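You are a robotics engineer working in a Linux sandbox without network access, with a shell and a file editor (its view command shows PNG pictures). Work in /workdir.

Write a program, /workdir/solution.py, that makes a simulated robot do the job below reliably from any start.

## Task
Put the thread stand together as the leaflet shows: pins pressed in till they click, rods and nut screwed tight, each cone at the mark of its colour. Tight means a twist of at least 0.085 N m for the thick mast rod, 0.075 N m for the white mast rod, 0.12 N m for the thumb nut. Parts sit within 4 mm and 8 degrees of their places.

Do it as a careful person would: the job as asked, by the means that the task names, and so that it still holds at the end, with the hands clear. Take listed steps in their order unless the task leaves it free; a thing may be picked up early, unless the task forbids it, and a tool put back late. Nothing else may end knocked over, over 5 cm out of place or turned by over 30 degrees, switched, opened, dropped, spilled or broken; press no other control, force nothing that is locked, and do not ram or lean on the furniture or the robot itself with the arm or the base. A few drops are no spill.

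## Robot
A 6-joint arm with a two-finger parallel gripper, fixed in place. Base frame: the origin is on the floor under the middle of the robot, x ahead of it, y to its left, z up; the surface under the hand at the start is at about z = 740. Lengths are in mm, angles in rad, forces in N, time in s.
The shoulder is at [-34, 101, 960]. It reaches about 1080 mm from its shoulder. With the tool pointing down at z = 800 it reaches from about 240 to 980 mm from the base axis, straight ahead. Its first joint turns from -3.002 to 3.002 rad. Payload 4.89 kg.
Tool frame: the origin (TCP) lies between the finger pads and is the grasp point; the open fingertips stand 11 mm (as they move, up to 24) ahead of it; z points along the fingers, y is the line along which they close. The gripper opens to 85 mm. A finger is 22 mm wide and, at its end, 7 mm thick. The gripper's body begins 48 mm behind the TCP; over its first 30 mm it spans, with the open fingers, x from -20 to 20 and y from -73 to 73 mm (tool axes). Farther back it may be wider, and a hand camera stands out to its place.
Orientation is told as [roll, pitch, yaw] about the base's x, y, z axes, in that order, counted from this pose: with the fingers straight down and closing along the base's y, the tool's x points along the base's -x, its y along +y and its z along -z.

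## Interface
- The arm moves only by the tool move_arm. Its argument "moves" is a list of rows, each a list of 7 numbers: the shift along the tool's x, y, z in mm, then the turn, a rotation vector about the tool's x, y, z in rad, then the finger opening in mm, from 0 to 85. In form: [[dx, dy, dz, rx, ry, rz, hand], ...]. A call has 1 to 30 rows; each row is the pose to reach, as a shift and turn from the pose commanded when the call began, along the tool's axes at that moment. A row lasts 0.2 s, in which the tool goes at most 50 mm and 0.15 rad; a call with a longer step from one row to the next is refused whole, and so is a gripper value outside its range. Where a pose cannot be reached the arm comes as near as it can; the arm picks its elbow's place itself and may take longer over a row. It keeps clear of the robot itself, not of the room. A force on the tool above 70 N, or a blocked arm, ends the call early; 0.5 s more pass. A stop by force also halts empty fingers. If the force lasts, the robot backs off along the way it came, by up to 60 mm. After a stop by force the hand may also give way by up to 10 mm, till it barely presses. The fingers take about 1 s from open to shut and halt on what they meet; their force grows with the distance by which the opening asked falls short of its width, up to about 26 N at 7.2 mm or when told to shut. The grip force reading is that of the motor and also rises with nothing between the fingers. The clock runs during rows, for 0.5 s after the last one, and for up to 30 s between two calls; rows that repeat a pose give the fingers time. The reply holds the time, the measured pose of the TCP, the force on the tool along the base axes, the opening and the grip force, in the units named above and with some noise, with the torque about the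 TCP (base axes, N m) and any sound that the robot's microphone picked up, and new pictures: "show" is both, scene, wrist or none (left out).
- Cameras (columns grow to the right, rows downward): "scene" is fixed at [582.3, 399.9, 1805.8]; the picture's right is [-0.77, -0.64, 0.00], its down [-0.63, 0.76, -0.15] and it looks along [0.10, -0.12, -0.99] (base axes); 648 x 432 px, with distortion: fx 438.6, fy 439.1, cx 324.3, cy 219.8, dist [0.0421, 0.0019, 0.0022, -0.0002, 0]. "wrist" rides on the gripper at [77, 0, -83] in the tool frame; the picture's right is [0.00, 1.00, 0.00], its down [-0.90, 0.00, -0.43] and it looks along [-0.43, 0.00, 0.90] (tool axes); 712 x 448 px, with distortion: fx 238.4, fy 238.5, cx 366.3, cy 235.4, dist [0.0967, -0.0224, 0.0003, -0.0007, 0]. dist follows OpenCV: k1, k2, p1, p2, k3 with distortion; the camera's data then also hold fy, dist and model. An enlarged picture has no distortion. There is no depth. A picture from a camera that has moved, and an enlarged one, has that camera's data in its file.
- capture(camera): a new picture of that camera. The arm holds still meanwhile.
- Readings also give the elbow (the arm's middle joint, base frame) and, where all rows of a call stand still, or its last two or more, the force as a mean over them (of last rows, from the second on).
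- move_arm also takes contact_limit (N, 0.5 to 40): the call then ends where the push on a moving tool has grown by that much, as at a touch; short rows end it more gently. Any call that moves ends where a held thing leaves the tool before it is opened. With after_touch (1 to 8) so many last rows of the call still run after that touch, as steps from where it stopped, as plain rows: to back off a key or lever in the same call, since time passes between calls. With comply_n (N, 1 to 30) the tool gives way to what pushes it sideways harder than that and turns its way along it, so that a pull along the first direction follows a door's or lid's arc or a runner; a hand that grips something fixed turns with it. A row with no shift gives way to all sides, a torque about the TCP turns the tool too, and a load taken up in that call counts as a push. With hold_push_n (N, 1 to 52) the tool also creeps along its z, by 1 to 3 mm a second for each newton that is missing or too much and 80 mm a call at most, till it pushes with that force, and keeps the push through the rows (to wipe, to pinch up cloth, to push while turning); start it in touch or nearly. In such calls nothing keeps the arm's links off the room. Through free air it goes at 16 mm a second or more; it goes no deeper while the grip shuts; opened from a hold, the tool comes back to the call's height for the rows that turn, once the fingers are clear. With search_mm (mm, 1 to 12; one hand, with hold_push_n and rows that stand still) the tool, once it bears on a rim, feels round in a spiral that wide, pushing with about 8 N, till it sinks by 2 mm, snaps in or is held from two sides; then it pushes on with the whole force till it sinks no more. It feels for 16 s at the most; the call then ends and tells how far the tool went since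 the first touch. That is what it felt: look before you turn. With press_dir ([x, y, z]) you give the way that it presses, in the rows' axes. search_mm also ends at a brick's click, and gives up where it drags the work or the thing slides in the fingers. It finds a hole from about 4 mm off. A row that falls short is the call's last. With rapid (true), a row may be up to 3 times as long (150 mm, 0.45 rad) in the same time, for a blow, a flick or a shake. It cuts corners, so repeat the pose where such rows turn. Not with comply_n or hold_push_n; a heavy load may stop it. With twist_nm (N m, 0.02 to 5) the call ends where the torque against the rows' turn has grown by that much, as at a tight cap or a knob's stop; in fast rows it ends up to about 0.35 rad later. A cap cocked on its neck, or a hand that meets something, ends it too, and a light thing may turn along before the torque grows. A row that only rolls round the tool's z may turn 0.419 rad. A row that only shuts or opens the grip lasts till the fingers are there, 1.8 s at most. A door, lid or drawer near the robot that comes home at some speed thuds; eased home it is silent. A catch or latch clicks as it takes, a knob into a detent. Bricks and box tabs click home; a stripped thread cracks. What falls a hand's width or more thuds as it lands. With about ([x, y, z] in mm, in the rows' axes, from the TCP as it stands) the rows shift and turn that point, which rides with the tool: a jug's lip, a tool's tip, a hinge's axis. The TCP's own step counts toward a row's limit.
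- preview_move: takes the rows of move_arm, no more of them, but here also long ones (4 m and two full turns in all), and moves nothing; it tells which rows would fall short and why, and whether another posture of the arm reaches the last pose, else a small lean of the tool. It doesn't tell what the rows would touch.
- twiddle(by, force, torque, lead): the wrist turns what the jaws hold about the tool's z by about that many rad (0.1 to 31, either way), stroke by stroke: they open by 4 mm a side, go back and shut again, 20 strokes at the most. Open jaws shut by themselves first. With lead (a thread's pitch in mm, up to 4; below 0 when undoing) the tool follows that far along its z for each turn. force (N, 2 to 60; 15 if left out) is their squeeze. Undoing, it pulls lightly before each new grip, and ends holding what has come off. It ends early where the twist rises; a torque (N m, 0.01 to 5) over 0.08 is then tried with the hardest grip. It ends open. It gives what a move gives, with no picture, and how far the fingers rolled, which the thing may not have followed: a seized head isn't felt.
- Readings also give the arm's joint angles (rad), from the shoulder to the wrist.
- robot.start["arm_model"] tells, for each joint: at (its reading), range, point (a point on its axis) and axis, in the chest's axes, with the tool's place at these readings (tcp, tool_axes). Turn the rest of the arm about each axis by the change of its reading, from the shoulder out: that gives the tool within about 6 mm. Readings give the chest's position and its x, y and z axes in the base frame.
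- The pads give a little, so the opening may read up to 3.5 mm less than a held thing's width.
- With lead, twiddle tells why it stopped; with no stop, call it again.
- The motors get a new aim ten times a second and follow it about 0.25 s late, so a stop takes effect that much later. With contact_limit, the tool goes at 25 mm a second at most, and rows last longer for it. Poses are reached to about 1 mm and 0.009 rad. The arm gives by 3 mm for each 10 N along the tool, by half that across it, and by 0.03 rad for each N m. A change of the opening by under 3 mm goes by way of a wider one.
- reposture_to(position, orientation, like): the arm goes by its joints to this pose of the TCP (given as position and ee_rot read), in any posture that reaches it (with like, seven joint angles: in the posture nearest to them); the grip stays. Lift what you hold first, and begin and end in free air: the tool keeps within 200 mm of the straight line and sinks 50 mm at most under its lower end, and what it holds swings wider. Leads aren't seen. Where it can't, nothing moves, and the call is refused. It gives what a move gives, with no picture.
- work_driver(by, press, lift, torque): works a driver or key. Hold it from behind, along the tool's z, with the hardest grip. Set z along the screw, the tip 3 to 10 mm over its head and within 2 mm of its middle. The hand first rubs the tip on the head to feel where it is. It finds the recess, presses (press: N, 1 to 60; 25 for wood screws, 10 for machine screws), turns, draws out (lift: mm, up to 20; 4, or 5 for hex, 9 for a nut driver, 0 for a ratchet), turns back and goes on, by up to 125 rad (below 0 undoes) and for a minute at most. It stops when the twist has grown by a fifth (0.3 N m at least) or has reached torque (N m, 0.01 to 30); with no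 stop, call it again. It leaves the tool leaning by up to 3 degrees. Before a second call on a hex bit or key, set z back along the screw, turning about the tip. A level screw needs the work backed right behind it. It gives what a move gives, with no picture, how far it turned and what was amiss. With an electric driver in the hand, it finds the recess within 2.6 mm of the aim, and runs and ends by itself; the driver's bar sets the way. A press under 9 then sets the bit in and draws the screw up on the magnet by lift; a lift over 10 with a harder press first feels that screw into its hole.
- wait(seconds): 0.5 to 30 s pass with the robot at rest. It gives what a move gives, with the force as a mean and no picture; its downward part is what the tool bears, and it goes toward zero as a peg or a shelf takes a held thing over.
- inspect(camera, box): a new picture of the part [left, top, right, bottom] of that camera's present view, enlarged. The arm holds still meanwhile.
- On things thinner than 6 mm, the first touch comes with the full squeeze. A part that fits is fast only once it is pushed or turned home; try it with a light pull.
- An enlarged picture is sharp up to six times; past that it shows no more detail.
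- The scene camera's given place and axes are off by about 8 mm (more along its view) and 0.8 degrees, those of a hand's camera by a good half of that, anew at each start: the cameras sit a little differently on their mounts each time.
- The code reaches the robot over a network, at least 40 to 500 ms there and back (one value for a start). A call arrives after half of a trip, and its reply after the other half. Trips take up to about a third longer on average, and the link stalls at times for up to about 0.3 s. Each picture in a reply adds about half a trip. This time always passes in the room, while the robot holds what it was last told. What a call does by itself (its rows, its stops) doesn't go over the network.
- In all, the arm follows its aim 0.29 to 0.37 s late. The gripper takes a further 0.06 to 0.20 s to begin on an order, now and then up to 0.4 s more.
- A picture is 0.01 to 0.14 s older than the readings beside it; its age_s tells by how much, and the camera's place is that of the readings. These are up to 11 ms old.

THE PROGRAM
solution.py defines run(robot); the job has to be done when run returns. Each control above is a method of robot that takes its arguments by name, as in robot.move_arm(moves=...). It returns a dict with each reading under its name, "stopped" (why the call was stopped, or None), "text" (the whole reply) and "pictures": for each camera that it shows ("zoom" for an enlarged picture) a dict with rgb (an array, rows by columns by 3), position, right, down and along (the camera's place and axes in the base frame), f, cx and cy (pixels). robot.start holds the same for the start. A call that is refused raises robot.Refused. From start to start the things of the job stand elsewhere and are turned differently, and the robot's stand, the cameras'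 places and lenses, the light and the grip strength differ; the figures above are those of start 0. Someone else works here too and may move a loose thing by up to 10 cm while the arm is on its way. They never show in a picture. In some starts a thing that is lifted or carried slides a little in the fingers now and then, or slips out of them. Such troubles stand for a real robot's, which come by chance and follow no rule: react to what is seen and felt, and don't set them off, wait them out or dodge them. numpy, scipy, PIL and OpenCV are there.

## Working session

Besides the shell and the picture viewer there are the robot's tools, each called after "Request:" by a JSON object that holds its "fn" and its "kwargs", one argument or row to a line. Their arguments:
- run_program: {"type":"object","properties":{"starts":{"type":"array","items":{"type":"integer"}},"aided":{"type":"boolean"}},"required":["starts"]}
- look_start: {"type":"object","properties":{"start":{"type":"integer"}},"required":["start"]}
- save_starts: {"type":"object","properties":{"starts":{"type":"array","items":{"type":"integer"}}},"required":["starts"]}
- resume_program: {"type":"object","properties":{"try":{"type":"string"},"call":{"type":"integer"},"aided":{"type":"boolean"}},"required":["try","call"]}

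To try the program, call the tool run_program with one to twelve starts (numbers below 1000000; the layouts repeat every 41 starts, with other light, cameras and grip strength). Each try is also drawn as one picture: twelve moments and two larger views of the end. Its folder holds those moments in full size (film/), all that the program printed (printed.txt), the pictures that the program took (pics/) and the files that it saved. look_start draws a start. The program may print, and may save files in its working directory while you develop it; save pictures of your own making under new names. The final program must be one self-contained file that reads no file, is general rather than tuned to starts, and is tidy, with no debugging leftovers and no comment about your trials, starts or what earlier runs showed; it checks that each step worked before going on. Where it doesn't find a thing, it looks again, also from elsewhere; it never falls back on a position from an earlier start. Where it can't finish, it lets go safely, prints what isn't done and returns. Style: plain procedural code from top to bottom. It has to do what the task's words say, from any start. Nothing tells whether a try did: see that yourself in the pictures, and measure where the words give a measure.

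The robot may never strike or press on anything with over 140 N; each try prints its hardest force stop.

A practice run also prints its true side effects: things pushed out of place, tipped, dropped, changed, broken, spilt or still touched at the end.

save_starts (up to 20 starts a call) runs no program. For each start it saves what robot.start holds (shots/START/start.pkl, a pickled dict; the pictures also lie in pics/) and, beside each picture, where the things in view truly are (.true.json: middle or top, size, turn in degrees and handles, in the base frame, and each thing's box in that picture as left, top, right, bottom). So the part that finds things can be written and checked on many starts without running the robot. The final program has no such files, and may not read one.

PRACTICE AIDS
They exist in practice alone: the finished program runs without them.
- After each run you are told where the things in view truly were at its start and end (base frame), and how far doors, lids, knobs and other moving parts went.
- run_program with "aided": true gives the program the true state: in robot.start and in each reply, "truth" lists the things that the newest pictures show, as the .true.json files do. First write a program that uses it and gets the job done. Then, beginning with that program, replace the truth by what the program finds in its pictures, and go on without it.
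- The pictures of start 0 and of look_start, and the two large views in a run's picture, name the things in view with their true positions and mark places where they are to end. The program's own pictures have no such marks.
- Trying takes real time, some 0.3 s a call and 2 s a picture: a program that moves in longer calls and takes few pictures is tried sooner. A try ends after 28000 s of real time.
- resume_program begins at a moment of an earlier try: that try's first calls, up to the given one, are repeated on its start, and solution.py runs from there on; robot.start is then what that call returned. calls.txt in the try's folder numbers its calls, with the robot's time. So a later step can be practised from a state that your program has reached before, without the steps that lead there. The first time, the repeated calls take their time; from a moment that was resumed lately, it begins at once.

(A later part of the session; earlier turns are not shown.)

```bash
cd /workdir && cat src/45_find.py src/50_clear.py
```

```text
# ---------------------------------------------------------------- finding things

# Log colours against the wood's: red over green, blue over green, and the tolerance.
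TINTS = {"red": (0.92, 0.2, 0.36), "green": (-0.71, -0.2, 0.3), "blue": (-0.49, 0.85, 0.27), "wood": (0, 0, 0.1),
         "white": (-0.13, 0.2, 0.075), "steel": (-0.13, 0.32, 0.16), "black": (-0.1, 0.3, 0.22)}
SURE_MATCH, TABLE_REACH = 0.5, 620.0


def likeness(view, points, tint):
    """From 0 to 1, how much the picture shows this tint at the points."""
    if view.tones is None:
        view.tones = log_colours(cv2.GaussianBlur(view.rgb, (0, 0), 0.9))
    pixels = project(view, points)
    tones = sample(view.tones, pixels) - view.wood
    alike = np.clip(1.5 - np.linalg.norm(tones[..., :2] - TINTS[tint][:2], axis=-1) / TINTS[tint][2], 0, 1)
    light = tones[..., 2]
    shade = {"black": -0.55 - light, "white": light + 0.45, "steel": light + 1.05}.get(tint, light + 2.2)
    return (alike * np.clip(shade / 0.3, 0, 1) * in_picture(view, pixels)).astype(np.float32)


def best_spots(grid, scores, apart, count):
    peaks = np.flatnonzero((scores == ndimage.maximum_filter(scores, apart)) & (scores > 0.03))
    return grid.reshape(-1, 3)[peaks[np.argsort(-scores.ravel()[peaks])[:count]]]


def ring_kernel(bands, cell):
    """A kernel that adds up the means over rings [inner radius, outer radius, weight]."""
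    radii = np.linalg.norm(level_grid((0, 0, 0), max(band[1] for band in bands), cell), axis=-1)
    masks = [(radii >= inner) & (radii <= outer) for inner, outer, _ in bands]
    return sum(band[2] * mask / mask.sum() for band, mask in zip(bands, masks)).astype(np.float32)


def find_base(view, middle, half, table):
    """The base, found as a white disc with its three colours in their places, or None."""
    grid = level_grid([*middle[:2], table + BASE_HEIGHT], half, 3.0)
    scores = cv2.filter2D(likeness(view, grid, "white"), -1, ring_kernel([(0, 88, 1), (98, 116, -1)], 3.0))
    yaws = np.radians(np.arange(0, 360, 2.0))
    found = []
    for spot in best_spots(grid, scores, 25, 4):
        base = Thing("base", spot - BASE_HEIGHT * UP)
        rim = visible_part(in_base_frame(base, circle_outline(base.shape.rims[0], 3.0)), view, [])
        base.foot += fit_outline(view, rim, base.foot, level_freedoms(25) + [[0, 0, 12, 0, 0, 0]])[0][:3]
        marks = 0
        for colour, third in zip(COLOURS, THIRDS):
            ways = np.stack([heading(yaw + third) for yaw in yaws])
            points = point_on(base, BASE_HEIGHT) + ways[:, None] * np.array([42, 62, 82, 84, 86])[:, None]
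            marks = marks + likeness(view, points, colour).mean(axis=1) / 3
        marks = ndimage.gaussian_filter1d(marks, 1.0, mode="wrap")
        base.axes = turned(yaws[np.argmax(marks)])
        quality = fit_things(view, [base], level_freedoms(5, 0.05) + [[0, 0, 12, 0, 0, 0]])
        found.append((marks.max() + quality, base))
    score, base = max(found, key=lambda pair: pair[0], default=(0, None))
    return base if score > 0.75 else None


def spoke_yaw(view, middle):
    yaws = np.radians(np.arange(0, 120, 2.0))
    ways = np.stack([heading(yaw + third) for yaw in yaws for third in THIRDS])
    points = middle + 6 * UP + ways[:, None] * np.linspace(18, 40, 12)[:, None]
    return yaws[np.argmax(likeness(view, points, "steel").reshape(len(yaws), -1).mean(axis=1))]


def find_standing(view, kind, colour, middle, half, floor):
    """Things of a kind that may stand at this height within a square, each with its match, best first."""
    shape = SHAPES[kind]
    radius = shape.slices[:, 2].max()
    tint, height, bands = {
        "cone": (colour, 45, [(0, 22, 1), (48, 60, -0.5)]),
        "holder": ("black", 18, [(0, 13, 1), (24, 32, -0.7)]),
        "nut": ("black", 11, [(0, 11, 1), (19, 27, -0.7)]),
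        "ring": ("steel", 7, [(0, 11, 0.4), (44, 48, 1), (20, 38, -0.7), (58, 64, -0.7)]),
    }.get(kind, ("steel", shape.slices[0, 1], [(0, radius, 1), (radius + 5, radius + 12, -0.7)]))
    grid = level_grid([*middle[:2], floor + height], half, 2.0)
    scores = cv2.filter2D(likeness(view, grid, tint), -1, ring_kernel(bands, 2.0))
    found = []
    for spot in best_spots(grid, scores, 15, 14 if tint == "black" else 5):
        thing = Thing(kind, spot - height * UP, colour=colour)
        if kind == "ring":
            thing.axes = turned(spoke_yaw(view, thing.foot))
        for reach in (radius * 0.6 + 3, 3.0):
            quality = fit_things(view, [thing], level_freedoms(reach, 0.1 if kind == "ring" else 0))
        found.append((quality, thing))
    return sorted(found, key=lambda pair: -pair[0])


def rack_parts(rack):
    return [Thing(kind, rack.foot + rack.axes @ [offset, 0, RACK_FLOOR]) for offset, kind in RACK_HOLES]


def find_rack(view, middle, half, table, allowed):
    """The pin block, found by the row of steel tops that stand in it, or None."""
    cell, tops = 2.0, {}
    for kind in ("pin", "thick rod", "white rod"):
        _, height, radius, _ = SHAPES[kind].slices[0]
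        grid = level_grid([*middle[:2], table + RACK_FLOOR + height], half, cell)
        kernel = ring_kernel([(0, radius - 1, 1), (radius + 4, radius + 12, -1)], cell)
        tops[kind] = cv2.dilate(np.clip(cv2.filter2D(likeness(view, grid, "steel"), -1, kernel), 0, 0.5), np.ones((3, 3)))
    yaws = np.radians(np.arange(0, 360, 2.0))
    best, best_yaw = np.zeros(grid.shape[:2], np.float32), np.zeros(grid.shape[:2])
    for yaw in yaws:
        row = np.array([np.roll(tops[kind], np.round(-offset / cell * heading(yaw)[1::-1]).astype(int), (0, 1))
                        for offset, kind in RACK_HOLES])
        scores = row.mean(axis=0) + row.min(axis=0)
        best_yaw[scores > best] = yaw
        best = np.maximum(best, scores)
    found = []
    for spot in best_spots(grid, best, 15, 12):
        row, column = np.round((spot - grid[0, 0])[1::-1] / cell).astype(int)
        rack = Thing("rack", [*spot[:2], table], turned(best_yaw[row, column]))
        if allowed(rack.foot):
            found.append((fit_things(view, [rack, *rack_parts(rack)], level_freedoms(5, 0.03)), rack))
    quality, rack = max(found, key=lambda pair: pair[0], default=(0, None))
    return rack if quality > 0.35 else None


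def polygon_sides(grid, mask, shortest):
    """The long sides of a mask's convex hull: start, end and outward normal."""
    hull = cv2.approxPolyDP(cv2.convexHull(cv2.findNonZero(mask.astype(np.uint8))), 2.5, True)[:, 0]
    corners = grid[hull[:, 1], hull[:, 0]]
    for start, end in zip(corners, np.roll(corners, -1, axis=0)):
        if np.linalg.norm(end - start) > shortest:
            normal = heading(bearing(end - start) + np.pi / 2)
            yield start, end, normal * np.sign(normal @ (start - corners.mean(axis=0)))


def map_room(job, view):
    """Note the table's top, its bare spots, and the walls and leaflets as sets of planes."""
    grid = level_grid([*job.base.foot[:2], job.table], 750, 4.0)
    wood = ndimage.binary_opening(likeness(view, grid, "wood") > 0.5, iterations=2)
    patches = ndimage.label(wood)[0]
    wood = patches == np.argmax(np.bincount(patches[wood]))
    inland = ndimage.distance_transform_edt(ndimage.binary_closing(wood, iterations=1)) * 4.0
    job.bare_spots = grid[::4, ::4][inland[::4, ::4] > 45]
    job.barriers, job.table_sides = [], []
    for start, end, normal in polygon_sides(grid, wood, 60):
        beyond = np.linspace(start, end, 20) + 45 * normal
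        seen = in_picture(view, project(view, beyond), 6)
        if seen.mean() > 0.5 and likeness(view, beyond[seen], "white").mean() < 0.3:
            job.table_sides.append([*normal, -normal @ start])
            if np.linalg.norm(end - start) > 250 and normal @ (start - SHOULDER) > 350:
                job.barriers.append(np.array([[*-normal, normal @ start + WALL_GAP]]))
    paper = (likeness(view, grid, "white") > 0.5) & (np.linalg.norm(grid - job.base.foot, axis=-1) > 110)
    sheets, count = ndimage.label(ndimage.binary_opening(ndimage.binary_fill_holes(
        ndimage.binary_closing(paper, iterations=2)), iterations=3))
    for sheet in (sheets == label for label in range(1, count + 1)):
        sides = [(np.linalg.norm(end - start) * normal @ heading(bearing(job.base.foot - (start + end) / 2)),
                  start, end, normal) for start, end, normal in polygon_sides(grid, sheet, 60)
                 if likeness(view, np.linspace(start, end, 20) + 20 * normal, "wood").mean() > 0.5]
        if sheet.sum() > 400 and sides:
            _, start, end, normal = max(sides, key=lambda side: side[0])
            along, face = heading(bearing(end - start)), 0.81 * normal + 0.59 * UP
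            front = grid[sheet & ((grid - start) @ normal > -25)] @ along
            if all(np.dot(side[:3], start + end) / 2 + side[3] < -40 for side in job.table_sides):
                job.barriers.append(np.array([
                    [*face, -face @ start - 4], [*along, -front.max() - 4], [*-along, front.min() - 4],
                    [*normal, -normal @ start], [*UP, -job.table - LEAFLET_HEIGHT]]))


def barrier_gaps(barriers, points):
    """How far the points are from the nearest wall or leaflet, at the least."""
    return np.min([np.full(points.shape[:-1], 1e3)] + [(points @ planes[:, :3].T + planes[:, 3]).max(axis=-1)
                                                       for planes in barriers], axis=0)


def on_table(job, point):
    return (all(np.dot(side[:3], point) + side[3] < 5 for side in job.table_sides)
            and barrier_gaps(job.barriers, np.array([*point[:2], job.table + 1])) > 5)


def overlaps(thing, others):
    return any(gaps_to(other, point_on(thing, thing.shape.height / 2), other.shape.bulk) < 3 for other in others)


def known_things(job, *but):
    return [thing for thing in job.things if thing.place != "unseen" and thing not in but]


def behind_arm(view, pose, points):
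    """Which of the points the arm hides from the scene camera."""
    balls = arm_balls(pose, hand_balls(85))
    sight = (points - view.centre) / np.linalg.norm(points - view.centre, axis=1)[:, None]
    return (np.linalg.norm(np.cross(sight[:, None], balls[:, :3] - view.centre), axis=2) - balls[:, 3]).min(axis=1) < 15


def spot_rack(job, view):
    rack = find_rack(view, job.base.foot, TABLE_REACH, job.table,
                     lambda foot: on_table(job, foot) and np.linalg.norm(foot - job.base.foot) > 105)
    for seen in [rack, *rack_parts(rack)] if rack else []:
        note_sighting(job, seen)


def note_sighting(job, seen):
    for thing in job.things:
        if thing.name == seen.name and thing.place == "unseen":
            thing.foot, thing.axes, thing.place = seen.foot, seen.axes, "loose"
            return


def likely_parts(job, view, middle, half):
    """What a picture of a square of the table may show of the parts whose place is not known, best first."""
    wanted = dict.fromkeys((thing.kind, thing.colour) for thing in job.things
                           if thing.place == "unseen" and thing.kind != "rack")
    racked = [kind for _, kind in RACK_HOLES]
    found = [pair for kind, colour in wanted
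             for pair in find_standing(view, kind, colour, middle, half, job.table + RACK_FLOOR * (kind in racked))]
    for quality, seen in sorted(found, key=lambda pair: -pair[0]):
        if (quality > 0.35 and on_table(job, seen.foot) and not overlaps(seen, known_things(job))
                and any(thing.name == seen.name and thing.place == "unseen" for thing in job.things)):
            yield seen


def spot_from_above(job, view):
    for seen in likely_parts(job, view, job.base.foot, TABLE_REACH):
        if not behind_arm(view, view.arm_pose, seen.foot[None])[0]:
            note_sighting(job, seen)


# ---------------------------------------------------------------- keeping clear

ROOMY, TIGHT, OVER_PARTS = 14.0, 3.0, 104.0
ROOM_TO_SLIDE = 8.0


def moving_balls(job):
    """The balls of the hand and of what it holds, in tool axes."""
    if not job.held:
        return hand_balls(max(job.opening, job.width))
    hull = hull_of(Thing(job.held.kind, job.grip_foot, job.grip_axes), job.held.shape.bulk)
    return np.vstack([hand_balls(job.grip_width), np.column_stack([hull, np.zeros(len(hull))])])


def path_gaps(job, path, balls, things):
    """The least gaps to the table, the barriers and each thing along a path, or None if it is out of reach."""
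    poses = [path[-1]]
    for start, end in zip(path, path[1:]):
        count = int(max(np.linalg.norm((end - start)[:3]) / 18, np.linalg.norm((end - start)[3:]) / 0.12)) + 1
        poses += list(np.linspace(start, end, count, endpoint=False))
    if any(arm_links(pose) is None for pose in poses):
        return None
    placed = np.vstack([arm_balls(pose, balls) for pose in poses])
    points, radii = placed[:, :3], placed[:, 3]
    gaps = [(points[:, 2] - radii).min() - job.table, (barrier_gaps(job.barriers, points) - radii).min()]
    for thing in things:
        near = np.linalg.norm(points - thing.foot, axis=1) - radii < 170
        gaps.append((gaps_to(thing, points[near], thing.shape.bulk) - radii[near]).min(initial=1e3))
    return np.array(gaps)


def roomiest(job, options, balls, things):
    """Of pairs of a cost and a path, the path that costs least once narrow gaps are counted in, or None."""
    least = [0.5, TIGHT] + [0.5 if thing in (job.base, job.rack) else TIGHT for thing in things]
    best, best_cost = None, np.inf
    for cost, path in sorted(options, key=lambda option: option[0]):
        gaps = path_gaps(job, path, balls, things) if cost < best_cost else None
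        if gaps is not None and (gaps > least).all():
            cost += np.linalg.norm(np.maximum(ROOMY - gaps[1:], 0))
            if cost < best_cost:
                best, best_cost = path, cost
    return best


def relocated(pose, point):
    """The pose at another point, with the last joint turned no differently."""
    return np.array([*point, pose[3] + natural_yaw(point) - natural_yaw(pose), pose[4]])


def within_reach(pose):
    """The pose, drawn toward the middle of the arm's range as far as that takes."""
    middle = [*(SHOULDER + 550 * heading(bearing(pose[:3] - SHOULDER)))[:2], pose[2]]
    trials = (relocated(pose, point) for point in np.linspace(pose[:3], middle, 80))
    return next((trial for trial in trials if arm_links(trial) is not None), pose)


def lifted(pose, balls, height):
    """The pose, raised till nothing that moves with the hand is lower than the height."""
    lowest = (pose[2] + balls[:, :3] @ tool_axes(pose)[2] - balls[:, 3]).min()
    return within_reach(shifted(pose, max(0.0, height - lowest) * UP))


def go(job, *waypoints, **options):
    stop = move(job, *waypoints, **options)
    if stop:
        raise Trouble("the hand met something on its way" if "force" in stop else f"the arm stopped: {stop}")


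def is_at(job, pose):
    return np.abs((pose - job.pose) * [1, 1, 1, 100, 100]).max() <= 1.0


def go_gently(job, pose):
    """A slow move that ends at a touch, for wherever the hand is down among the things.
    A load that comes off feels like a touch too, so only a touch that bars the way ends it for good."""
    halts = 0
    while not is_at(job, pose):
        start = job.tcp
        if move(job, pose, step=5.0, contact_limit=6):
            halts += 1 if np.linalg.norm(job.tcp - start) < 3 else 0.4
        if halts >= 3:
            raise Trouble("the hand met something on its way")


def travel(job, goal):
    """Rise till the hand passes over the parts, cross over by a clear way and come down at the goal."""
    balls, things = moving_balls(job), known_things(job, job.held)
    ends = [path_gaps(job, [pose], balls, things) for pose in (within_reach(job.pose), goal)]
    if ends[0] is None or ends[1] is None or ends[1][:2].min() < 0:
        raise Trouble("the place is out of reach")
    spare = ROOM_TO_SLIDE if job.held else 0.0
    needed = np.minimum(np.minimum(*ends) - 1.5, ROOMY + spare)
    hub = SHOULDER + 520 * heading(bearing(job.base.foot - SHOULDER))
    for extra, share in sorted(((extra, share) for extra in (0, 25, 50, 85, 125, 180) for share in (0, 0.15, 0.4, 1)),
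                               key=lambda way: way[0] + 150 * way[1]):
        tops = [lifted(pose, balls, job.table + OVER_PARTS + spare + extra) for pose in (job.pose, goal)]
        vias = [relocated(top, top[:3] + share * (hub - top[:3]) * [1, 1, 0]) for top in tops]
        gaps = path_gaps(job, [within_reach(job.pose), tops[0], *vias, tops[1], goal], balls, things)
        if gaps is not None and (gaps >= needed).all():
            go_gently(job, tops[0])
            for waypoint in (*vias, tops[1]):
                if not is_at(job, waypoint):
                    go(job, waypoint, step=35.0 if job.held else 45.0)
            return go_gently(job, goal)
    raise Trouble("there is no clear way for the arm")


def parking_pose(job):
    """Where the arm, drawn in and high, hides least of the table from the scene camera."""
    view = make_view(job.robot.start["pictures"]["scene"])
    middle = unproject(view, view.middle, TABLE_HEIGHT)[0]
    spots = level_grid(middle, 450, 45).reshape(-1, 3)
    weights = np.exp(-np.sum((spots - middle) ** 2, axis=1) / 300.0 ** 2)
    poses = [drawn_in_pose(job, bearing(middle - SHOULDER) + angle) for angle in np.arange(-1.8, 1.81, 0.2)]
    return min((pose for pose in poses if arm_links(pose) is not None),
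               key=lambda pose: weights[behind_arm(view, pose, spots)].sum() + 0.1 * abs(pose[3] - job.pose[3]))


def drawn_in_pose(job, angle):
    point = [*(SHOULDER + 430 * heading(angle))[:2], job.table + 300]
    return hand_pose(point, natural_yaw(point))


def swing_to(job, point):
    angles = np.linspace(bearing(job.tcp - SHOULDER), bearing(point[:3] - SHOULDER), 8)
    go(job, *(drawn_in_pose(job, angle) for angle in angles))
```

```bash
cd /workdir && cat src/55_look.py src/57_lost.py
```

```text
# ---------------------------------------------------------------- looking

def corners_of(thing, spare=8.0):
    radius = thing.shape.bulk[:, 2].max() + spare
    return [thing.foot + thing.axes @ [x, y, z] for x in (-radius, radius) for y in (-radius, radius)
            for z in (0, thing.shape.height)]


def confirm(job, view, things, freedoms, pivot=None, least=SURE_MATCH):
    """Correct the things' pose by the picture, if it clearly shows them about there."""
    trials = [copy(thing) for thing in things]
    if fit_things(view, trials, freedoms, known_things(job, *things), pivot) < least:
        return False
    for thing, trial in zip(things, trials):
        thing.foot, thing.axes = trial.foot, trial.axes
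    return True


def loose_freedoms(thing, reach):
    return level_freedoms(reach, 0.15 if thing.kind == "ring" or abs(thing.axes[2, 2]) < 0.9 else 0.0)


def in_plain_view(job, view, thing):
    line = np.array([[*point_on(thing, share * thing.shape.height), 0, 0, 1] for share in (0.35, 0.7, 1.0)])
    return len(visible_part(line, view, known_things(job, thing))) == 3


def shows_close_up(job, thing):
    """Whether an enlarged picture shows a loose part about where it is thought to be; corrects its place."""
    view = take_hand_picture(job, corners_of(thing))
    return all(confirm(job, view, [thing], loose_freedoms(thing, reach)) for reach in (9, 2))


def refresh(job):
    """Check the loose parts near the hand in a new picture, and search it for those that are missing."""
    view = take_hand_picture(job)
    for thing in job.things:
        if (thing.place == "loose" and thing.kind != "rack" and np.hypot(*(thing.foot - job.tcp)[:2]) < 170
                and in_plain_view(job, view, thing) and not confirm(job, view, [thing], loose_freedoms(thing, 10))
                and not shows_close_up(job, thing)):
            thing.place = "unseen"
    for seen in likely_parts(job, view, job.tcp, 240):
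        if in_plain_view(job, view, seen) and shows_close_up(job, seen):
            note_sighting(job, seen)


def pinpoint(job, thing):
    if thing.place == "unseen" or not shows_close_up(job, thing):
        thing.place = "unseen"
        raise Trouble(f"the {thing.name} is not where it was seen")


def stand_things(job):
    return [thing for thing in job.things if thing.place in ("seated", "done")]


def locate_stand(job):
    """Measure where the base stands, with all that is on it."""
    stand = stand_things(job)
    if confirm(job, take_hand_picture(job, corners_of(job.base, 0), 0), stand, level_freedoms(6, 0.04)):
        return
    seen = find_base(take_hand_picture(job), job.base.foot, 220, job.table)
    if seen is None:
        raise Trouble("the base does not show in the picture")
    turn, pivot = seen.axes @ job.base.axes.T, job.base.foot
    for thing in stand:
        thing.foot, thing.axes = turn @ (thing.foot - pivot) + [*seen.foot[:2], job.table], turn @ thing.axes
    raise Trouble("the base has been moved")


def fit_held(view, thing, slide):
    """The held part as it fits the picture after about such a slide, and how well; changes count against it."""
    tcp, axes, _ = view.hand
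    along, across = thing.axes[:, 2], axes[:, 1]
    ahead = np.cross(along, across)
    height = (tcp + PAD_LEAD * axes[:, 2] - thing.foot) @ along
    pivot, trial = point_on(thing, height), copy(thing)
    trial.foot = thing.foot - (slide or 0) * along
    if slide is None:
        shift, lean, further = shift_by(3.5 * ahead), turn_by(0.07 * across), [shift_by(0.5 * across)]
    else:
        shift, lean = shift_by(3 * along), turn_by(0.2 * across)
        further = [shift_by(0.5 * across), shift_by(0.3 * ahead)]
    passes = [[shift, lean, *further], [shift_by(across), shift, lean]]
    if thing.kind == "ring":
        passes.append([turn_by(0.3 * along), shift_by(ahead), shift_by(0.5 * across)])
    for freedoms in passes:
        quality = fit_things(view, [trial], freedoms, (), pivot, spacing=1.0, sides=False)
    moved = np.abs((point_on(trial, height) - pivot) @ np.column_stack([along, ahead]))
    change = moved @ [0.003, 0.02] + 0.6 * abs(trial.axes[:, 2] @ ahead) + 0.05 * (slide is not None)
    return quality - change, trial


def measure_grip(job, slides=range(-15, 30, 5)):
    """Correct where the held part sits in the fingers. Returns whether the picture shows it."""
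    view = take_hand_picture(job, corners_of(job.held))
    quality, seen = max((fit_held(view, job.held, slide) for slide in (None, *slides)), key=lambda fit: fit[0])
    if quality > 0.3:
        job.held.foot, job.held.axes = seen.foot, seen.axes
        note_grip(job)
    return quality > 0.3


def view_from_above(job):
    swing_to(job, job.parking)
    return take_scene_mosaic(job)


def calibrate_hand_camera(job):
    """Look at the base from several sides; that gives the camera's place on the hand, and the base's."""
    views = []
    for ahead, aside, height, yaw, tilt in ((0, 0, 190, 0, 0), (20, 0, 140, -1.9, 0), (-70, -30, 140, 0, 0.35),
                                            (0, 40, 140, 1.9, 0), (70, 0, 150, 0, -0.35), (25, 0, 70, 1.5, 0),
                                            (25, 0, 70, -1.5, 0)):
        yaw += natural_yaw(job.base.foot)
        travel(job, within_reach(hand_pose(job.base.foot + turned(yaw) @ [ahead, aside, height], yaw, tilt)))
        if not views:
            whole = take_hand_picture(job)
            whole.wood = job.hand_wood = wood_colour(whole.rgb)
            seen = find_base(whole, job.base.foot, 220, job.table)
            if seen is None:
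                raise Trouble("the hand camera does not show the base")
            job.base.foot, job.base.axes = seen.foot, seen.axes
        views.append(take_hand_picture(job, corners_of(job.base, 0), 0))
    mount, miss = solve_mount(views, job.base)
    if miss > 0.5:
        raise Trouble("the hand camera's views of the base do not agree")
    job.mount, job.table = mount, job.base.foot[2]


def get_bearings(job):
    """Find the base, the walls and the parts, and line both cameras up with the arm."""
    view = job.first_view = view_from_above(job)
    seen = find_base(view, unproject(view, view.middle, job.table)[0], SCENE_REACH, job.table)
    if seen is None:
        raise Trouble("the scene camera does not show the base")
    job.base.foot, job.base.axes, job.base.place = seen.foot.copy(), seen.axes, "done"
    map_room(job, view)
    swing_to(job, seen.foot)
    calibrate_hand_camera(job)
    error = job.base.foot - seen.foot
    job.scene_mount[:3] += error @ view.axes
    view.centre = view.centre + error
    map_room(job, view)
    spot_rack(job, view)
    spot_from_above(job, view)


# ---------------------------------------------------------------- searching for a lost part

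def lying_lean(kind):
    return np.pi / 2 + {"cone": 0.075, "holder": 0.145}.get(kind, 0.0)


def postures(kind):
    """The axes with which a part may come to rest."""
    yaws = np.arange(48) * np.pi / 24
    if kind == "ring":
        leans = [np.eye(3), *(leaning(yaw, lean) for yaw in yaws[::6] for lean in (0.22, 0.45))]
        return [axes @ turned(yaw) for axes in leans for yaw in yaws[:16:2]]
    upended = [leaning(0, np.pi)] if kind in ("cone", "holder", "nut") else []
    return [np.eye(3), *upended, *(leaning(yaw, lying_lean(kind)) for yaw in yaws)]


def set_on(thing, point):
    """Shift a thing till its middle is over the point and its lowest point as high."""
    thing.foot = thing.foot + point - [*middle_of(thing)[:2], height_span(thing)[0]]
    return thing


def is_free_for(thing, middles, others):
    """Which places for a thing's middle no other thing takes; a pin or a stud may pass through a part."""
    return np.all([gaps_to(other, middles, other.shape.slices) > (3 if other.kind == thing.kind else -4.5)
                   for other in others], axis=0)


def joint_scores(views, thing, others, motions, blur):
    """How well a thing would fit all the pictures after each motion; what is hidden counts as a poor fit."""
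    scores, middle = 0.0, middle_of(thing)
    for view in views:
        outline = visible_part(outline_of(thing, view), view, [thing])
        shown = visible_part(outline, view, others) if others else outline
        if len(shown) > 5:
            pixels = max(0.8, 0.5 * np.round(blur * view.focal[0] / np.linalg.norm(middle - view.centre) / 0.5))
            scores += edge_scores(view, shown, middle, motions, pixels) * min(1, 0.3 + len(shown) / len(outline))
    return scores / len(views) + np.zeros(len(motions))


def settle(views, thing, others):
    """Move a thing freely till it fits all the pictures. Returns the share of its edges then found."""
    dice = np.random.default_rng(0)
    arms = np.array([1, 1, 1, *[max(thing.shape.height / 2, thing.shape.bulk[:, 2].max())] * 3])
    for size in np.geomspace(4.0, 0.25, 14):
        motions = dice.normal(size=(500, 6)) * np.linspace(0, 1.2, 500)[:, None] * size / arms
        scores = joint_scores(views, thing, others, motions, 0.4 * size)
        displace(thing, middle_of(thing), motions[np.argsort(scores)[-4:]].mean(axis=0))
    return np.mean([fit_things(view, [copy(thing)], level_freedoms(1.0) + lean_freedoms(0.01), others) for view in views])


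def best_posture(views, thing, others, places):
    """The part as it best fits the pictures, resting in any way near one of the places, and how well."""
    shifts = level_grid((0, 0, 0), 27, 1.5).reshape(-1, 3)
    guesses = []
    for place in places:
        for axes in postures(thing.kind):
            guess = set_on(Thing(thing.kind, place, axes, thing.colour), place)
            scores = joint_scores(views, guess, (), np.hstack([shifts, 0 * shifts]), 1.2)
            scores *= is_free_for(guess, middle_of(guess) + shifts, others)
            guess.foot = guess.foot + shifts[np.argmax(scores)]
            guesses.append((scores.max(), guess))
    guesses = [guess for _, guess in sorted(guesses, key=lambda pair: -pair[0])]
    unlike = [guess for rank, guess in enumerate(guesses[:60]) if not any(
        np.linalg.norm(middle_of(guess) - middle_of(better)) < 6 and np.trace(guess.axes.T @ better.axes) > 2.9
        for better in guesses[:rank])]
    fits = [(settle(views, guess, others) * is_free_for(guess, middle_of(guess), others), guess) for guess in unlike[:8]]
    return max(fits, key=lambda fit: fit[0])


def views_from_round_about(job, points, height):
    """Enlarged pictures of the points from three sides, with the hand at least so high."""
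    middle, views = np.mean(points, axis=0), []
    for side in sorted((-2.1, 0.0, 2.1), reverse=bool(job.pose[3] > natural_yaw(middle))):
        yaw = natural_yaw(middle) + side
        options = [(0.1 * (rise - ahead), [within_reach(hand_pose(
            [*(middle + ahead * heading(yaw))[:2], height + rise], yaw))]) for ahead in (-30, 10, 60) for rise in (0, 60)]
        path = roomiest(job, [(abs(cost - 3), path) for cost, path in options], moving_balls(job), known_things(job))
        if path is not None:
            travel(job, path[0])
            views.append(take_hand_picture(job, points, 0))
    return views


def has_its_colour(views, thing):
    return not thing.colour or max(likeness(view, point_on(thing, 45), thing.colour) for view in views) > 0.3


def examine(job, thing, spot, slope):
    """Look for a part along a line that rises from a spot on the table. Returns whether it is there."""
    others, places = known_things(job), {0: spot}
    for other in others:
        for piece in other.shape.slices:
            rise = point_on(other, piece[1])[2] - spot[2]
            if rise > 8 and gaps_to(other, spot + rise * slope, [piece]) < 35:
                places[round(rise / 8)] = spot + rise * slope
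    size = max(thing.shape.height, 2 * thing.shape.bulk[:, 2].max())
    points = [place + (30 + size / 2) * heading(angle) + rise * UP
              for place in places.values() for angle in np.arange(8) * np.pi / 4 for rise in (0, size / 3)]
    views = views_from_round_about(job, points, max(job.table + 150, 8 * max(places) + job.table + size + 40))
    if len(views) < 2:
        return False
    quality, seen = best_posture(views, thing, others, places.values())
    if quality < 0.45 or not has_its_colour(views, seen):
        return False
    views = views_from_round_about(job, corners_of(seen), max(job.table + 130, height_span(seen)[1] + 45))
    if len(views) < 2 or settle(views, seen, others) < 0.55:
        return False
    thing.foot, thing.axes, thing.place = seen.foot, seen.axes, "loose"
    return True


def new_spots(job, view):
    """Where the scene shows edges that were not there at first and that no known thing explains."""
    now, first = (np.sqrt(edge_map(each, 1.0)[..., ::2].sum(axis=-1)) for each in (view, job.first_view))
    known = np.zeros(now.shape, np.uint8)
    for thing in known_things(job, job.base, job.rack):
        cv2.fillConvexPoly(known, cv2.convexHull(np.int32(project(view, hull_of(thing, thing.shape.slices)))), 1)
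        for pixel in np.int32(project(view, outline_of(thing, view)[:, :3])):
            cv2.circle(known, pixel.tolist(), 1, 1, -1)
    fresh = (now > 2 + 1.5 * ndimage.maximum_filter(first, 5)) & ~ndimage.maximum_filter(known > 0, 11)
    patches = ndimage.label(ndimage.maximum_filter(fresh, 19))[0]
    spots = [unproject(view, [(columns.start + columns.stop) / 2, (rows.start + rows.stop) / 2], job.table)[0]
             for rows, columns in ndimage.find_objects(patches) if fresh[rows, columns].sum() > 25]
    return [spot for spot in spots if on_table(job, spot) and not behind_arm(view, view.arm_pose, spot[None])[0]]


def places_to_look(job, thing, seat):
    """Lines along which a lost part may be, each a spot on the table and a slope, the likeliest first."""
    last, seat = (np.array([*point[:2], job.table]) for point in (middle_of(thing), seat))
    travel(job, drawn_in_pose(job, bearing(job.base.foot - SHOULDER)))
    view = view_from_above(job)
    swing_to(job, job.base.foot)
    lines = [(spot, (view.centre - spot) / (view.centre - spot)[2]) for spot in new_spots(job, view)]
    lines += [(np.array([*seen.foot[:2], job.table]), UP)
              for seen in likely_parts(job, view, job.base.foot, TABLE_REACH) if seen.name == thing.name][:2]
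    lines.sort(key=lambda line: np.linalg.norm(line[0] - last))
    yield from [*lines[:2], (last, UP), (seat, UP), *lines[2:8]]
    for spot in (last, *(job.base.foot + 260 * heading(angle) for angle in np.arange(6) * np.pi / 3)):
        pose = within_reach(hand_pose([*spot[:2], job.table + 260], natural_yaw(spot)))
        if on_table(job, spot) and roomiest(job, [(0, [pose])], moving_balls(job), known_things(job)):
            travel(job, pose)
            yield from [(np.array([*seen.foot[:2], job.table]), UP)
                        for seen in likely_parts(job, take_hand_picture(job), spot, 240) if seen.name == thing.name][:1]


def search(job, thing, seat):
    set_fingers(job, 85)
    if not any(examine(job, thing, *line) for line in places_to_look(job, thing, seat)):
        raise Trouble(f"the {thing.name} is nowhere to be seen")
```

```bash
cd /workdir && cat src/60_pick.py src/70_fit.py src/90_main.py
```

```text
# ---------------------------------------------------------------- picking up and setting down

# Height of the point between the pads, the part's width there, and the opening to come down with.
GRIPS = {"pin": (51, 8, 26), "thick rod": (55, 18, 38), "white rod": (49, 16, 36), "holder": (16, 31, 52),
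         "cone": (56, 43.5, 68), "ring": (14, 25.5, 35), "nut": (15, 26.5, 46)}
PAD_LEAD = 12.0
ARM_GIVE = np.array([0.15, 0.15, 0.3])
YAWS = np.radians(np.arange(-160, 161, 10))
TILTS = np.arange(-7, 8) * 0.15


def lean_ahead(thing, yaw):
    """How far a thing leans toward a heading."""
    return np.arctan2(thing.axes[:, 2] @ heading(yaw), thing.axes[2, 2])


def tips_below(width, tilt):
    """How far the fingers' lowest corners are below the point between the pads."""
    return (fingertip_lead(width) - PAD_LEAD) * np.cos(tilt) + 11 * abs(np.sin(tilt))


def grasp_pose(job, thing, yaw, tilt, down=0.0, floor=0.0):
    """The pose that grips a part so far down from its usual place, with the fingers clear of a floor."""
    height, width, _ = GRIPS[thing.kind]
    point = point_on(thing, max(height - down, 2 + tips_below(width, tilt + lean_ahead(thing, yaw))))
    if thing.kind == "ring":
        point = point + 6.5 * np.sign(np.cos(3 * (yaw - bearing(thing.axes[:, 0])))) * heading(yaw)
    point[2] = max(point[2], max(job.table + floor, height_span(thing)[0]) + 1.2 + tips_below(width, tilt))
    return hand_pose(point - PAD_LEAD * tool_axes([0, 0, 0, yaw, tilt])[:, 2], yaw, tilt)


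def grasp_cost(thing, yaw, tilt, down, floor):
    """It counts most how the hand has to tilt to stand the part up, or to lay down one that is upside down."""
    lean, askew = lean_ahead(thing, yaw), abs(thing.axes[:, 2] @ heading(yaw + np.pi / 2))
    later = tilt + (lean if abs(lean) < 2.4 else -np.copysign(np.pi / 2, tilt))
    spoke_in_view = thing.kind == "ring" and np.cos(3 * (yaw - bearing(thing.axes[:, 0]))) < 0
    return (12 * abs(later) + 8 * (later > 0.61) + 60 * max(askew - 0.05, 0) + 3 * spoke_in_view
            + 0.8 * abs(wrap(yaw - natural_yaw(thing.foot))) + 0.3 * down + 0.1 * floor)


def choose_grasp(job, thing):
    """The arguments for the grasp of a part that is as upright and as clear as can be."""
    balls, axis = hand_balls(GRIPS[thing.kind][2]), thing.axes[:, 2]
    yaws, ways = natural_yaw(thing.foot) + YAWS, [(0, 0)]
    if thing.kind == "ring":
        yaws = bearing(thing.axes[:, 0]) + np.arange(6) * np.pi / 3
    elif abs(axis[2]) < 0.95:
        yaws = bearing(axis) + np.add.outer([0, np.pi], [0, -0.2, 0.2]).ravel()
        ways = [(down, floor) for down in (0, 15, 30) for floor in (0, BASE_HEIGHT)
                if down < GRIPS[thing.kind][0] - 10 and job.table + floor + 3 < middle_of(thing)[2]]
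    over = max(job.table + OVER_PARTS, height_span(thing)[1] + 16)
    options, grasps = [], {}
    for grasp in [(yaw, tilt, *way) for yaw in yaws for tilt in TILTS for way in ways]:
        pose = grasp_pose(job, thing, *grasp)
        if arm_links(pose) is not None:
            options.append((grasp_cost(thing, *grasp), [lifted(pose, balls, over), pose]))
            grasps[tuple(pose)] = grasp
    path = roomiest(job, options, balls, known_things(job, thing))
    if path is None:
        raise Trouble(f"there is no room to grip the {thing.name}")
    return grasps[tuple(path[1])]


def straddle(job, thing, pose):
    """Come down till the open fingers are round the part."""
    over = lifted(pose, moving_balls(job), height_span(thing)[1] + 8)
    if move(job, over, pose, step=5.0, contact_limit=4) and job.tcp[2] > pose[2] + 3:
        raise Trouble(f"the fingers met something on their way to the {thing.name}")


def pick_up(job, thing):
    _, width, opening = GRIPS[thing.kind]
    set_fingers(job, opening)
    balls, grasp = moving_balls(job), choose_grasp(job, thing)
    for turn in range(4):
        look = lifted(grasp_pose(job, thing, grasp[0], max(grasp[1], -0.3)), balls,
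                      max(job.table + OVER_PARTS, height_span(thing)[1] + 16))
        if turn and np.abs((look - job.pose) * [1, 1, 1, 30, 100]).max() < 12:
            break
        travel(job, look)
        refresh(job)
        pinpoint(job, thing)
        grasp = choose_grasp(job, thing)
    near = lifted(grasp_pose(job, thing, *grasp), balls, height_span(thing)[1] + 16)
    if grasp[1] < -0.31:
        travel(job, near)
    elif near[2] < job.pose[2] - 20:
        go_gently(job, near)
        pinpoint(job, thing)
    yaw = grasp[0] + (wrap(bearing(thing.axes[:, 0]) - grasp[0], np.pi / 3) if thing.kind == "ring" else 0)
    straddle(job, thing, grasp_pose(job, thing, yaw, *grasp[1:]))
    set_fingers(job, 0)
    if abs(job.width - width) > (4 if thing.axes[2, 2] > 0.95 else width / 4 + 1):
        set_fingers(job, opening)
        rise_from(job, thing)
        thing.place = "unseen"
        raise Trouble(f"the fingers did not shut on the {thing.name}")
    job.held, job.grip_width, thing.place = thing, job.width, "held"
    note_grip(job)
    go_gently(job, within_reach(shifted(job.pose, 25 * UP)))


def holding_pose(job, foot, yaw, lean=0.0):
    """The hand's pose that has the held part on this foot, upright or leaning toward the heading."""
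    axis = job.grip_axes[:, 2]
    tilt = wrap(np.arctan2(-axis[0], -axis[2]) - lean)
    return np.array([*(foot - tool_axes([0, 0, 0, yaw, tilt]) @ job.grip_foot), yaw, tilt])


def give_way(job, directions=(1, 1, 1)):
    """Take the load off the held part by yielding to the force on it."""
    shift = mean_force(job) * ARM_GIVE * directions
    if np.linalg.norm(shift) > 0.3:
        go(job, shifted(job.pose, shift), step=1.0)


def rise_from(job, thing):
    go_gently(job, lifted(job.pose, moving_balls(job), height_span(thing)[1] + 20))


def let_go(job, place):
    """Open the fingers just clear of the part and rise till they are above it."""
    thing, job.held = job.held, None
    thing.place = place
    set_fingers(job, job.grip_width + (9 if thing.kind == "ring" else 14))
    rise_from(job, thing)


def resting_pose(job, spot, yaw, lean):
    """The hand's pose that has the held part, with this lean, resting on a spot."""
    return holding_pose(job, set_on(Thing(job.held.kind, spot, leaning(yaw, lean)), spot).foot, yaw, lean)


def put_on_table(job):
    """Stand the held part on a bare spot, or else lay it there sideways on, so that it can be gripped anew."""
    thing, others, balls = job.held, known_things(job, job.held), moving_balls(job)
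    spots = [spot for spot in job.bare_spots if 400 < np.hypot(*(spot - SHOULDER)[:2]) < 800
             and barrier_gaps(job.barriers, spot) > 110
             and all(gaps_to(other, spot + 5 * UP, other.shape.bulk) > 80 for other in others)]
    spots = sorted(spots, key=lambda spot: np.linalg.norm(spot - thing.foot))[:75:5]
    options, leans = [], {}
    for lean in (0.0, lying_lean(thing.kind), -lying_lean(thing.kind)):
        for rank, spot, yaw in [(rank, spot, yaw) for rank, spot in enumerate(spots) for yaw in YAWS[::3]]:
            pose = resting_pose(job, spot + 5 * UP, natural_yaw(spot) + yaw, lean)
            if abs(pose[4]) < 1.15:
                options.append((rank + (40 + 8 * abs(np.cos(yaw)) if lean else abs(yaw)),
                                [lifted(pose, balls, job.table + OVER_PARTS), pose]))
                leans[tuple(pose)] = spot, lean
    path = roomiest(job, options, balls, others)
    if path is None:
        raise Trouble(f"there is no room to put the {thing.name} down")
    spot, lean = leans[tuple(path[1])]
    travel(job, path[0])
    measure_grip(job)
    go_gently(job, resting_pose(job, spot + 20 * UP, job.pose[3], lean))
    move(job, shifted(job.pose, -40 * UP), step=1.5, contact_limit=2.5)
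    give_way(job)
    set_on(thing, np.array([*middle_of(thing)[:2], job.table]))
    let_go(job, "loose")


# ---------------------------------------------------------------- fitting the parts

# Heights of a part's foot over the foot of its support: where they first meet, where it rests when
# lowered, and where it ends.
SEATS = {"thick rod": (28, 23, 16), "pin": (16, 13, 5), "holder": (70, 11, 11), "cone": (70, 11.5, 11.5),
         "white rod": (97, 92.5, 85), "ring": (96, 76, 76), "nut": (96, 94, 88)}
# The least twist that counts as tight, and the twist aimed for.
TWISTS = {"thick rod": (0.085, 0.19), "white rod": (0.075, 0.18), "nut": (0.12, 0.19)}
# Where to feel for the hole, ahead of and beside the place seen.
NUDGES = 1.5 * np.array([(0, 0), (1, 0), (-1, 0), (0, 1), (0, -1), (2, 0), (-2, 0), (1, 1), (-1, -1),
                         (-1, 1), (1, -1), (3, 0), (-3, 0)])
HOVER = 50.0


def seat_point(step, height):
    return step.support.foot + step.support.axes @ [*step.offset[:2], height]


def spoke_error(job, ring):
    """How far the ring has to turn for its spokes to pass between the cones."""
    return wrap(bearing(job.base.axes[:, 0]) + np.pi / 3 - bearing(ring.axes[:, 0]), 2 * np.pi / 3)


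def choose_seating(job, step):
    """The poses over the part's place and in it, or None where the hand has no room there."""
    rim, _, end = SEATS[step.kind]
    middle = natural_yaw(step.support.foot) + (1.2 if step.kind in TWISTS else 0.0)
    yaws = natural_yaw(step.support.foot) + YAWS
    if step.kind == "ring":
        yaws = middle + wrap(job.pose[3] + spoke_error(job, job.held) + THIRDS - middle)
    options = [(0.8 * abs(yaw - middle),
                [holding_pose(job, seat_point(step, height), yaw) for height in (rim + HOVER, end)]) for yaw in yaws]
    return roomiest(job, options, hand_balls(job.grip_width + 14), known_things(job, job.held, job.base, step.support))


def locate_rim(job, step):
    """Where the held part's foot has to meet its support, as the hand camera sees it from here."""
    rim = SEATS[step.kind][0]
    if step.support is job.base:
        return seat_point(step, rim)
    support = copy(step.support)
    quality = fit_things(take_hand_picture(job, corners_of(support, 3)), [support],
                         level_freedoms(3.5)[:2] + lean_freedoms(0.015), known_things(job, step.support),
                         seat_point(step, rim), spacing=1.0)
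    return point_on(support if quality > SURE_MATCH else step.support, rim)


def touch_down(job, point, yaw, reach):
    """Lower the held part's foot on a point, and at most so far past it. Returns how far past it is then."""
    over = holding_pose(job, point + 4 * UP, yaw)
    if job.pose[2] < over[2] + 10:
        go(job, np.array([*job.pose[:2], max(over[2], job.pose[2] + 3), *job.pose[3:]]), step=4.0)
        over[2] = job.pose[2]
        go(job, over, step=4.0)
    elif move(job, over, step=5.0, contact_limit=4):
        return point[2] - job.held.foot[2]
    move(job, holding_pose(job, point - reach * UP, yaw), step=1.0, contact_limit=3)
    return point[2] - job.held.foot[2]


def slide_down(job, step):
    """Lower the held part along its support till it rests. Returns whether that is where it belongs."""
    rest = seat_point(step, SEATS[step.kind][1])[2]
    for _ in range(10):
        give_way(job, (1, 1, 0))
        start = job.tcp[2]
        if not move(job, shifted(job.pose, (rest - 1.5 - job.held.foot[2]) * UP), step=2.0, contact_limit=6):
            break
        if start - job.tcp[2] < 0.8 and job.held.foot[2] < rest + 4:
            break
    give_way(job)
    return job.held.foot[2] < rest + 8


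def holds_against_pull(job):
    """Whether the held part stays where it is when it is pulled lightly."""
    give_way(job)
    start = job.pose
    for height in (1.5, 2.5, 3.5, 4.5):
        go(job, shifted(start, height * UP), step=1.0, settle=3)
        if job.reply["mean force"][2] < -4.5:
            go(job, start, step=1.0)
            return True
    return False


def press_held_pin(job, step):
    """Press the pin in by the grip on it. Returns whether it holds."""
    give_way(job, (1, 1, 0))
    job.sounds = ""
    travel_left = job.held.foot[2] - seat_point(step, SEATS["pin"][2])[2]
    go(job, shifted(job.pose, -(travel_left + 5) * UP), step=0.8, settle=3)
    holds = holds_against_pull(job)
    step.fast = holds and "snap" in job.sounds
    return holds


def press_with_fingertips(job, step):
    """Press a pin that stands in its socket till it is home."""
    set_fingers(job, 0)
    home = seat_point(step, SEATS["pin"][2] + step.part.shape.height) + fingertip_lead(0) * UP
    options = [(abs(yaw), [hand_pose(home + height * UP, natural_yaw(home) + yaw) for height in (40, 0)]) for yaw in YAWS]
    path = roomiest(job, options, hand_balls(0), known_things(job, step.part))
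    if path is None:
        raise Trouble("there is no room to press the pin")
    travel(job, path[0])
    move(job, shifted(path[1], -9 * UP), step=1.5, contact_limit=22)
    left = job.tcp[2] - home[2]
    go_gently(job, path[0])
    if abs(left) > 2:
        raise Trouble("the pin does not go home")


def start_thread(job, step):
    """Give the held part its first half turn on the stud. Returns whether the thread has caught."""
    others = [thing for thing in known_things(job, job.held, job.base, step.support) if thing.kind != "ring"]
    for _ in range(4):
        give_way(job, (1, 1, 0))
        foot = job.pose[:3] + tool_axes(job.pose) @ job.grip_foot
        stroke = [holding_pose(job, foot - 0.3 * angle * UP, job.pose[3] - angle) for angle in (0.3, 0.6, 0.9)]
        gaps = path_gaps(job, [job.pose, *stroke], hand_balls(job.grip_width + 14), others)
        if gaps is None or gaps.min() < 2 * TIGHT:
            break
        go(job, *stroke, step=8.0)
    return holds_against_pull(job)


def gauge_grip(job, point, yaw):
    """Touch the held part down beside its hole; that tells how far it stands out of the fingers.
    Returns whether the picture agrees."""
    aside = max(6.0, 0.6 * job.held.shape.slices[0, 2]) * heading(yaw + np.pi / 2)
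    shortfall = touch_down(job, point + aside, yaw, 14)
    job.grip_foot += shortfall * job.grip_axes[:, 2]
    go(job, shifted(job.pose, 4 * UP), step=2.0)
    go_gently(job, holding_pose(job, point + (12 if abs(shortfall) < 1 else HOVER) * UP, yaw))
    return abs(shortfall) < 1 or measure_grip(job, slides=())


def follow_chamfer(job, level):
    """Press the held part lightly on the hole's edge and yield to it, till its foot is below the level."""
    for _ in range(6):
        if job.held.foot[2] < level:
            break
        go(job, shifted(job.pose, (mean_force(job) - 5 * UP) * 0.25), step=0.8)


def feel_into_place(job, step):
    """Lower the held part where its place was seen, then round about, till it goes in. Returns whether it did."""
    rim, rest, _ = SEATS[step.kind]
    point = locate_rim(job, step)
    yaw = job.pose[3] + (spoke_error(job, job.held) if step.kind == "ring" else 0.0)
    if step.kind != "cone" and not gauge_grip(job, point, yaw):
        return False
    finish = press_held_pin if step.kind == "pin" else start_thread if step.kind in TWISTS else slide_down
    inside = min(0.7 * (rim - rest), 8)
    for nudge in NUDGES:
        depth = touch_down(job, point + turned(yaw) @ [*nudge, 0], yaw, inside + 7)
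        if depth < -2.5:
            job.grip_foot += max(depth, -20) * job.grip_axes[:, 2]
            return False
        if depth > 0.5:
            follow_chamfer(job, point[2] - inside)
        if job.held.foot[2] < point[2] - inside:
            return finish(job, step)
    return False


def seat_part(job, step):
    """Bring the held part to its place on the stand and leave it there."""
    thing = job.held
    rim, rest, end = SEATS[step.kind]
    for _ in range(3):
        path = choose_seating(job, step)
        if path is None or abs(path[0][4]) > (0.25 if step.kind in TWISTS else 0.8):
            break
        travel(job, path[0])
        locate_stand(job)
        if measure_grip(job) and feel_into_place(job, step):
            thing.foot = seat_point(step, end if step.fast else rest)
            thing.axes = turned(bearing(thing.axes[:, 0]))
            return let_go(job, "seated")
        go_gently(job, shifted(job.pose, (seat_point(step, rim + HOVER) - thing.foot)[2] * UP))
    put_on_table(job)
    raise Trouble(f"the {thing.name} has to be gripped anew")


def mean_twist(job, readings):
    twists = []
    for _ in range(readings):
        mean_force(job, 0.5)
        twists.append(job.reply["ft_torque"][2])
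    return np.mean(twists)


def come_over(job, thing, yaw):
    """Put the open fingers round a part that is on the stand, centred on it."""
    height, _, opening = GRIPS[thing.kind]
    set_fingers(job, opening)
    pose = hand_pose(point_on(thing, height + PAD_LEAD), yaw)
    travel(job, lifted(pose, moving_balls(job), height_span(thing)[1] + 16))
    confirm(job, take_hand_picture(job, corners_of(thing)), [thing], level_freedoms(4))
    straddle(job, thing, hand_pose(point_on(thing, height + PAD_LEAD), yaw))


def screw_tight(job, step):
    """Run the part down its thread, then turn on in small steps till the measured twist is enough."""
    thing, (least, target) = step.part, TWISTS[step.kind]
    come_over(job, thing, natural_yaw(thing.foot) + 1.2)
    for _ in range(6):
        note_reply(job, job.robot.twiddle(by=25, force=25, torque=0.08, lead=1.0))
        adopt_measured_pose(job)
        job.opening = job.width
        if job.reply["stopped"]:
            break
    thing.foot = np.array([*thing.foot[:2], seat_point(step, SEATS[step.kind][2])[2]])
    set_fingers(job, GRIPS[thing.kind][2])
    pose = hand_pose(point_on(thing, GRIPS[thing.kind][0] + PAD_LEAD), natural_yaw(thing.foot) + 1.0)
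    go(job, pose, step=8.0)
    slack = mean_twist(job, 8)
    set_fingers(job, 0)
    twist, start = 0.0, job.pose[3]
    while twist < target and start - job.pose[3] < 2.0:
        go(job, job.pose - [0, 0, 0, np.clip((target - twist) * 0.6, 0.02, 0.07), 0], step=8.0)
        twist = job.reply["ft_torque"][2] - slack
        if twist > target - 0.06:
            twist = mean_twist(job, 6) - slack
    set_fingers(job, GRIPS[thing.kind][2])
    rise_from(job, thing)
    if twist < least + 0.04:
        raise Trouble(f"the {thing.name} does not get tight")


def is_in_place(job, step):
    thing = step.part
    return (np.linalg.norm(thing.foot - seat_point(step, SEATS[step.kind][2])) < 3.5 and thing.axes[2, 2] > 0.995
            and (step.kind != "ring" or abs(spoke_error(job, thing)) < 0.1))


def check_seated(job, step):
    """Make sure, in a picture, that the part sits in its place."""
    thing = step.part
    thing.foot = seat_point(step, SEATS[step.kind][2])
    view = take_hand_picture(job, corners_of(thing))
    freedoms = lean_freedoms(0.1) if step.kind == "pin" else loose_freedoms(thing, 4)
    if not (confirm(job, view, [thing], freedoms) and is_in_place(job, step)):
        thing.place = "unseen"
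        raise Trouble(f"the {thing.name} does not show in its place")


def do_step(job, step):
    """Take a step on from wherever its part is now."""
    if step.part is None:
        choices = [thing for thing in job.things if thing.name == step.name and thing.place in ("loose", "unseen")]
        step.part = min(choices, key=lambda thing: (thing.place == "unseen", np.linalg.norm(thing.foot - SHOULDER)))
    if step.part.place == "unseen":
        search(job, step.part, seat_point(step, 0))
        if is_in_place(job, step):
            step.part.place = "done" if step.fast or step.kind not in (*TWISTS, "pin") else "seated"
    if step.part.place == "loose":
        step.fast = False
        pick_up(job, step.part)
    if step.part.place == "held":
        seat_part(job, step)
    if step.part.place == "seated":
        if not step.fast and step.kind == "pin":
            press_with_fingertips(job, step)
        elif not step.fast and step.kind in TWISTS:
            screw_tight(job, step)
        step.fast = True
        check_seated(job, step)
    step.part.place = "done"


# ---------------------------------------------------------------- the job

def leaflet_steps():
    """The steps in their order. Each part goes on the part of an earlier step, or on the base."""
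    def step(kind, after=None, colour=None, offset=np.zeros(3)):
        return SimpleNamespace(kind=kind, colour=colour, name=f"{colour} {kind}" if colour else kind,
                               after=after, offset=offset, support=None, part=None, fast=False)
    thick_rod = step("thick rod")
    pins = [step("pin", offset=SOCKET_RADIUS * heading(angle)) for angle in THIRDS]
    white_rod = step("white rod", thick_rod)
    return [thick_rod, *pins, *(step("holder", pin) for pin in pins),
            *(step("cone", pin, colour) for pin, colour in zip(pins, COLOURS)),
            white_rod, step("ring", white_rod), step("nut", white_rod)]


def start_job(robot, steps):
    job = SimpleNamespace(robot=robot, sounds="", opening=85.0, held=None, table=TABLE_HEIGHT, barriers=[],
                          mount=np.zeros(6), scene_mount=np.zeros(6), hand_wood=None)
    note_reply(job, robot.start)
    adopt_measured_pose(job)
    job.trust = 12
    job.hand_picture, job.hand_picture_tcp, job.hand_picture_axes = robot.start["pictures"]["wrist"], job.tcp, job.axes
    job.things = [Thing(kind, job.tcp, colour=colour, place="unseen") for kind, colour in
                  [("base", None), ("rack", None), *((step.kind, step.colour) for step in steps)]]
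    job.base, job.rack = job.things[:2]
    job.parking = parking_pose(job)
    return job


def persist(job, tries, action, *arguments):
    """Do an action, and begin it anew from what is then seen if it does not work out."""
    for remaining in reversed(range(tries)):
        try:
            return action(job, *arguments)
        except Trouble as trouble:
            if not remaining:
                raise
            print(f"Trying again: {trouble}.")


def run(robot):
    steps = leaflet_steps()
    job = start_job(robot, steps)
    try:
        persist(job, 3, get_bearings)
        for step in steps:
            step.support = step.after.part if step.after else job.base
            persist(job, 8, do_step, step)
        print("The thread stand is assembled.")
    except Trouble as trouble:
        undone = [step.name for step in steps if step.part is None or step.part.place != "done"]
        print(f"Stopped: {trouble}. Not done: {', '.join(undone)}.")
    travel(job, drawn_in_pose(job, bearing(job.base.foot - SHOULDER)))
```

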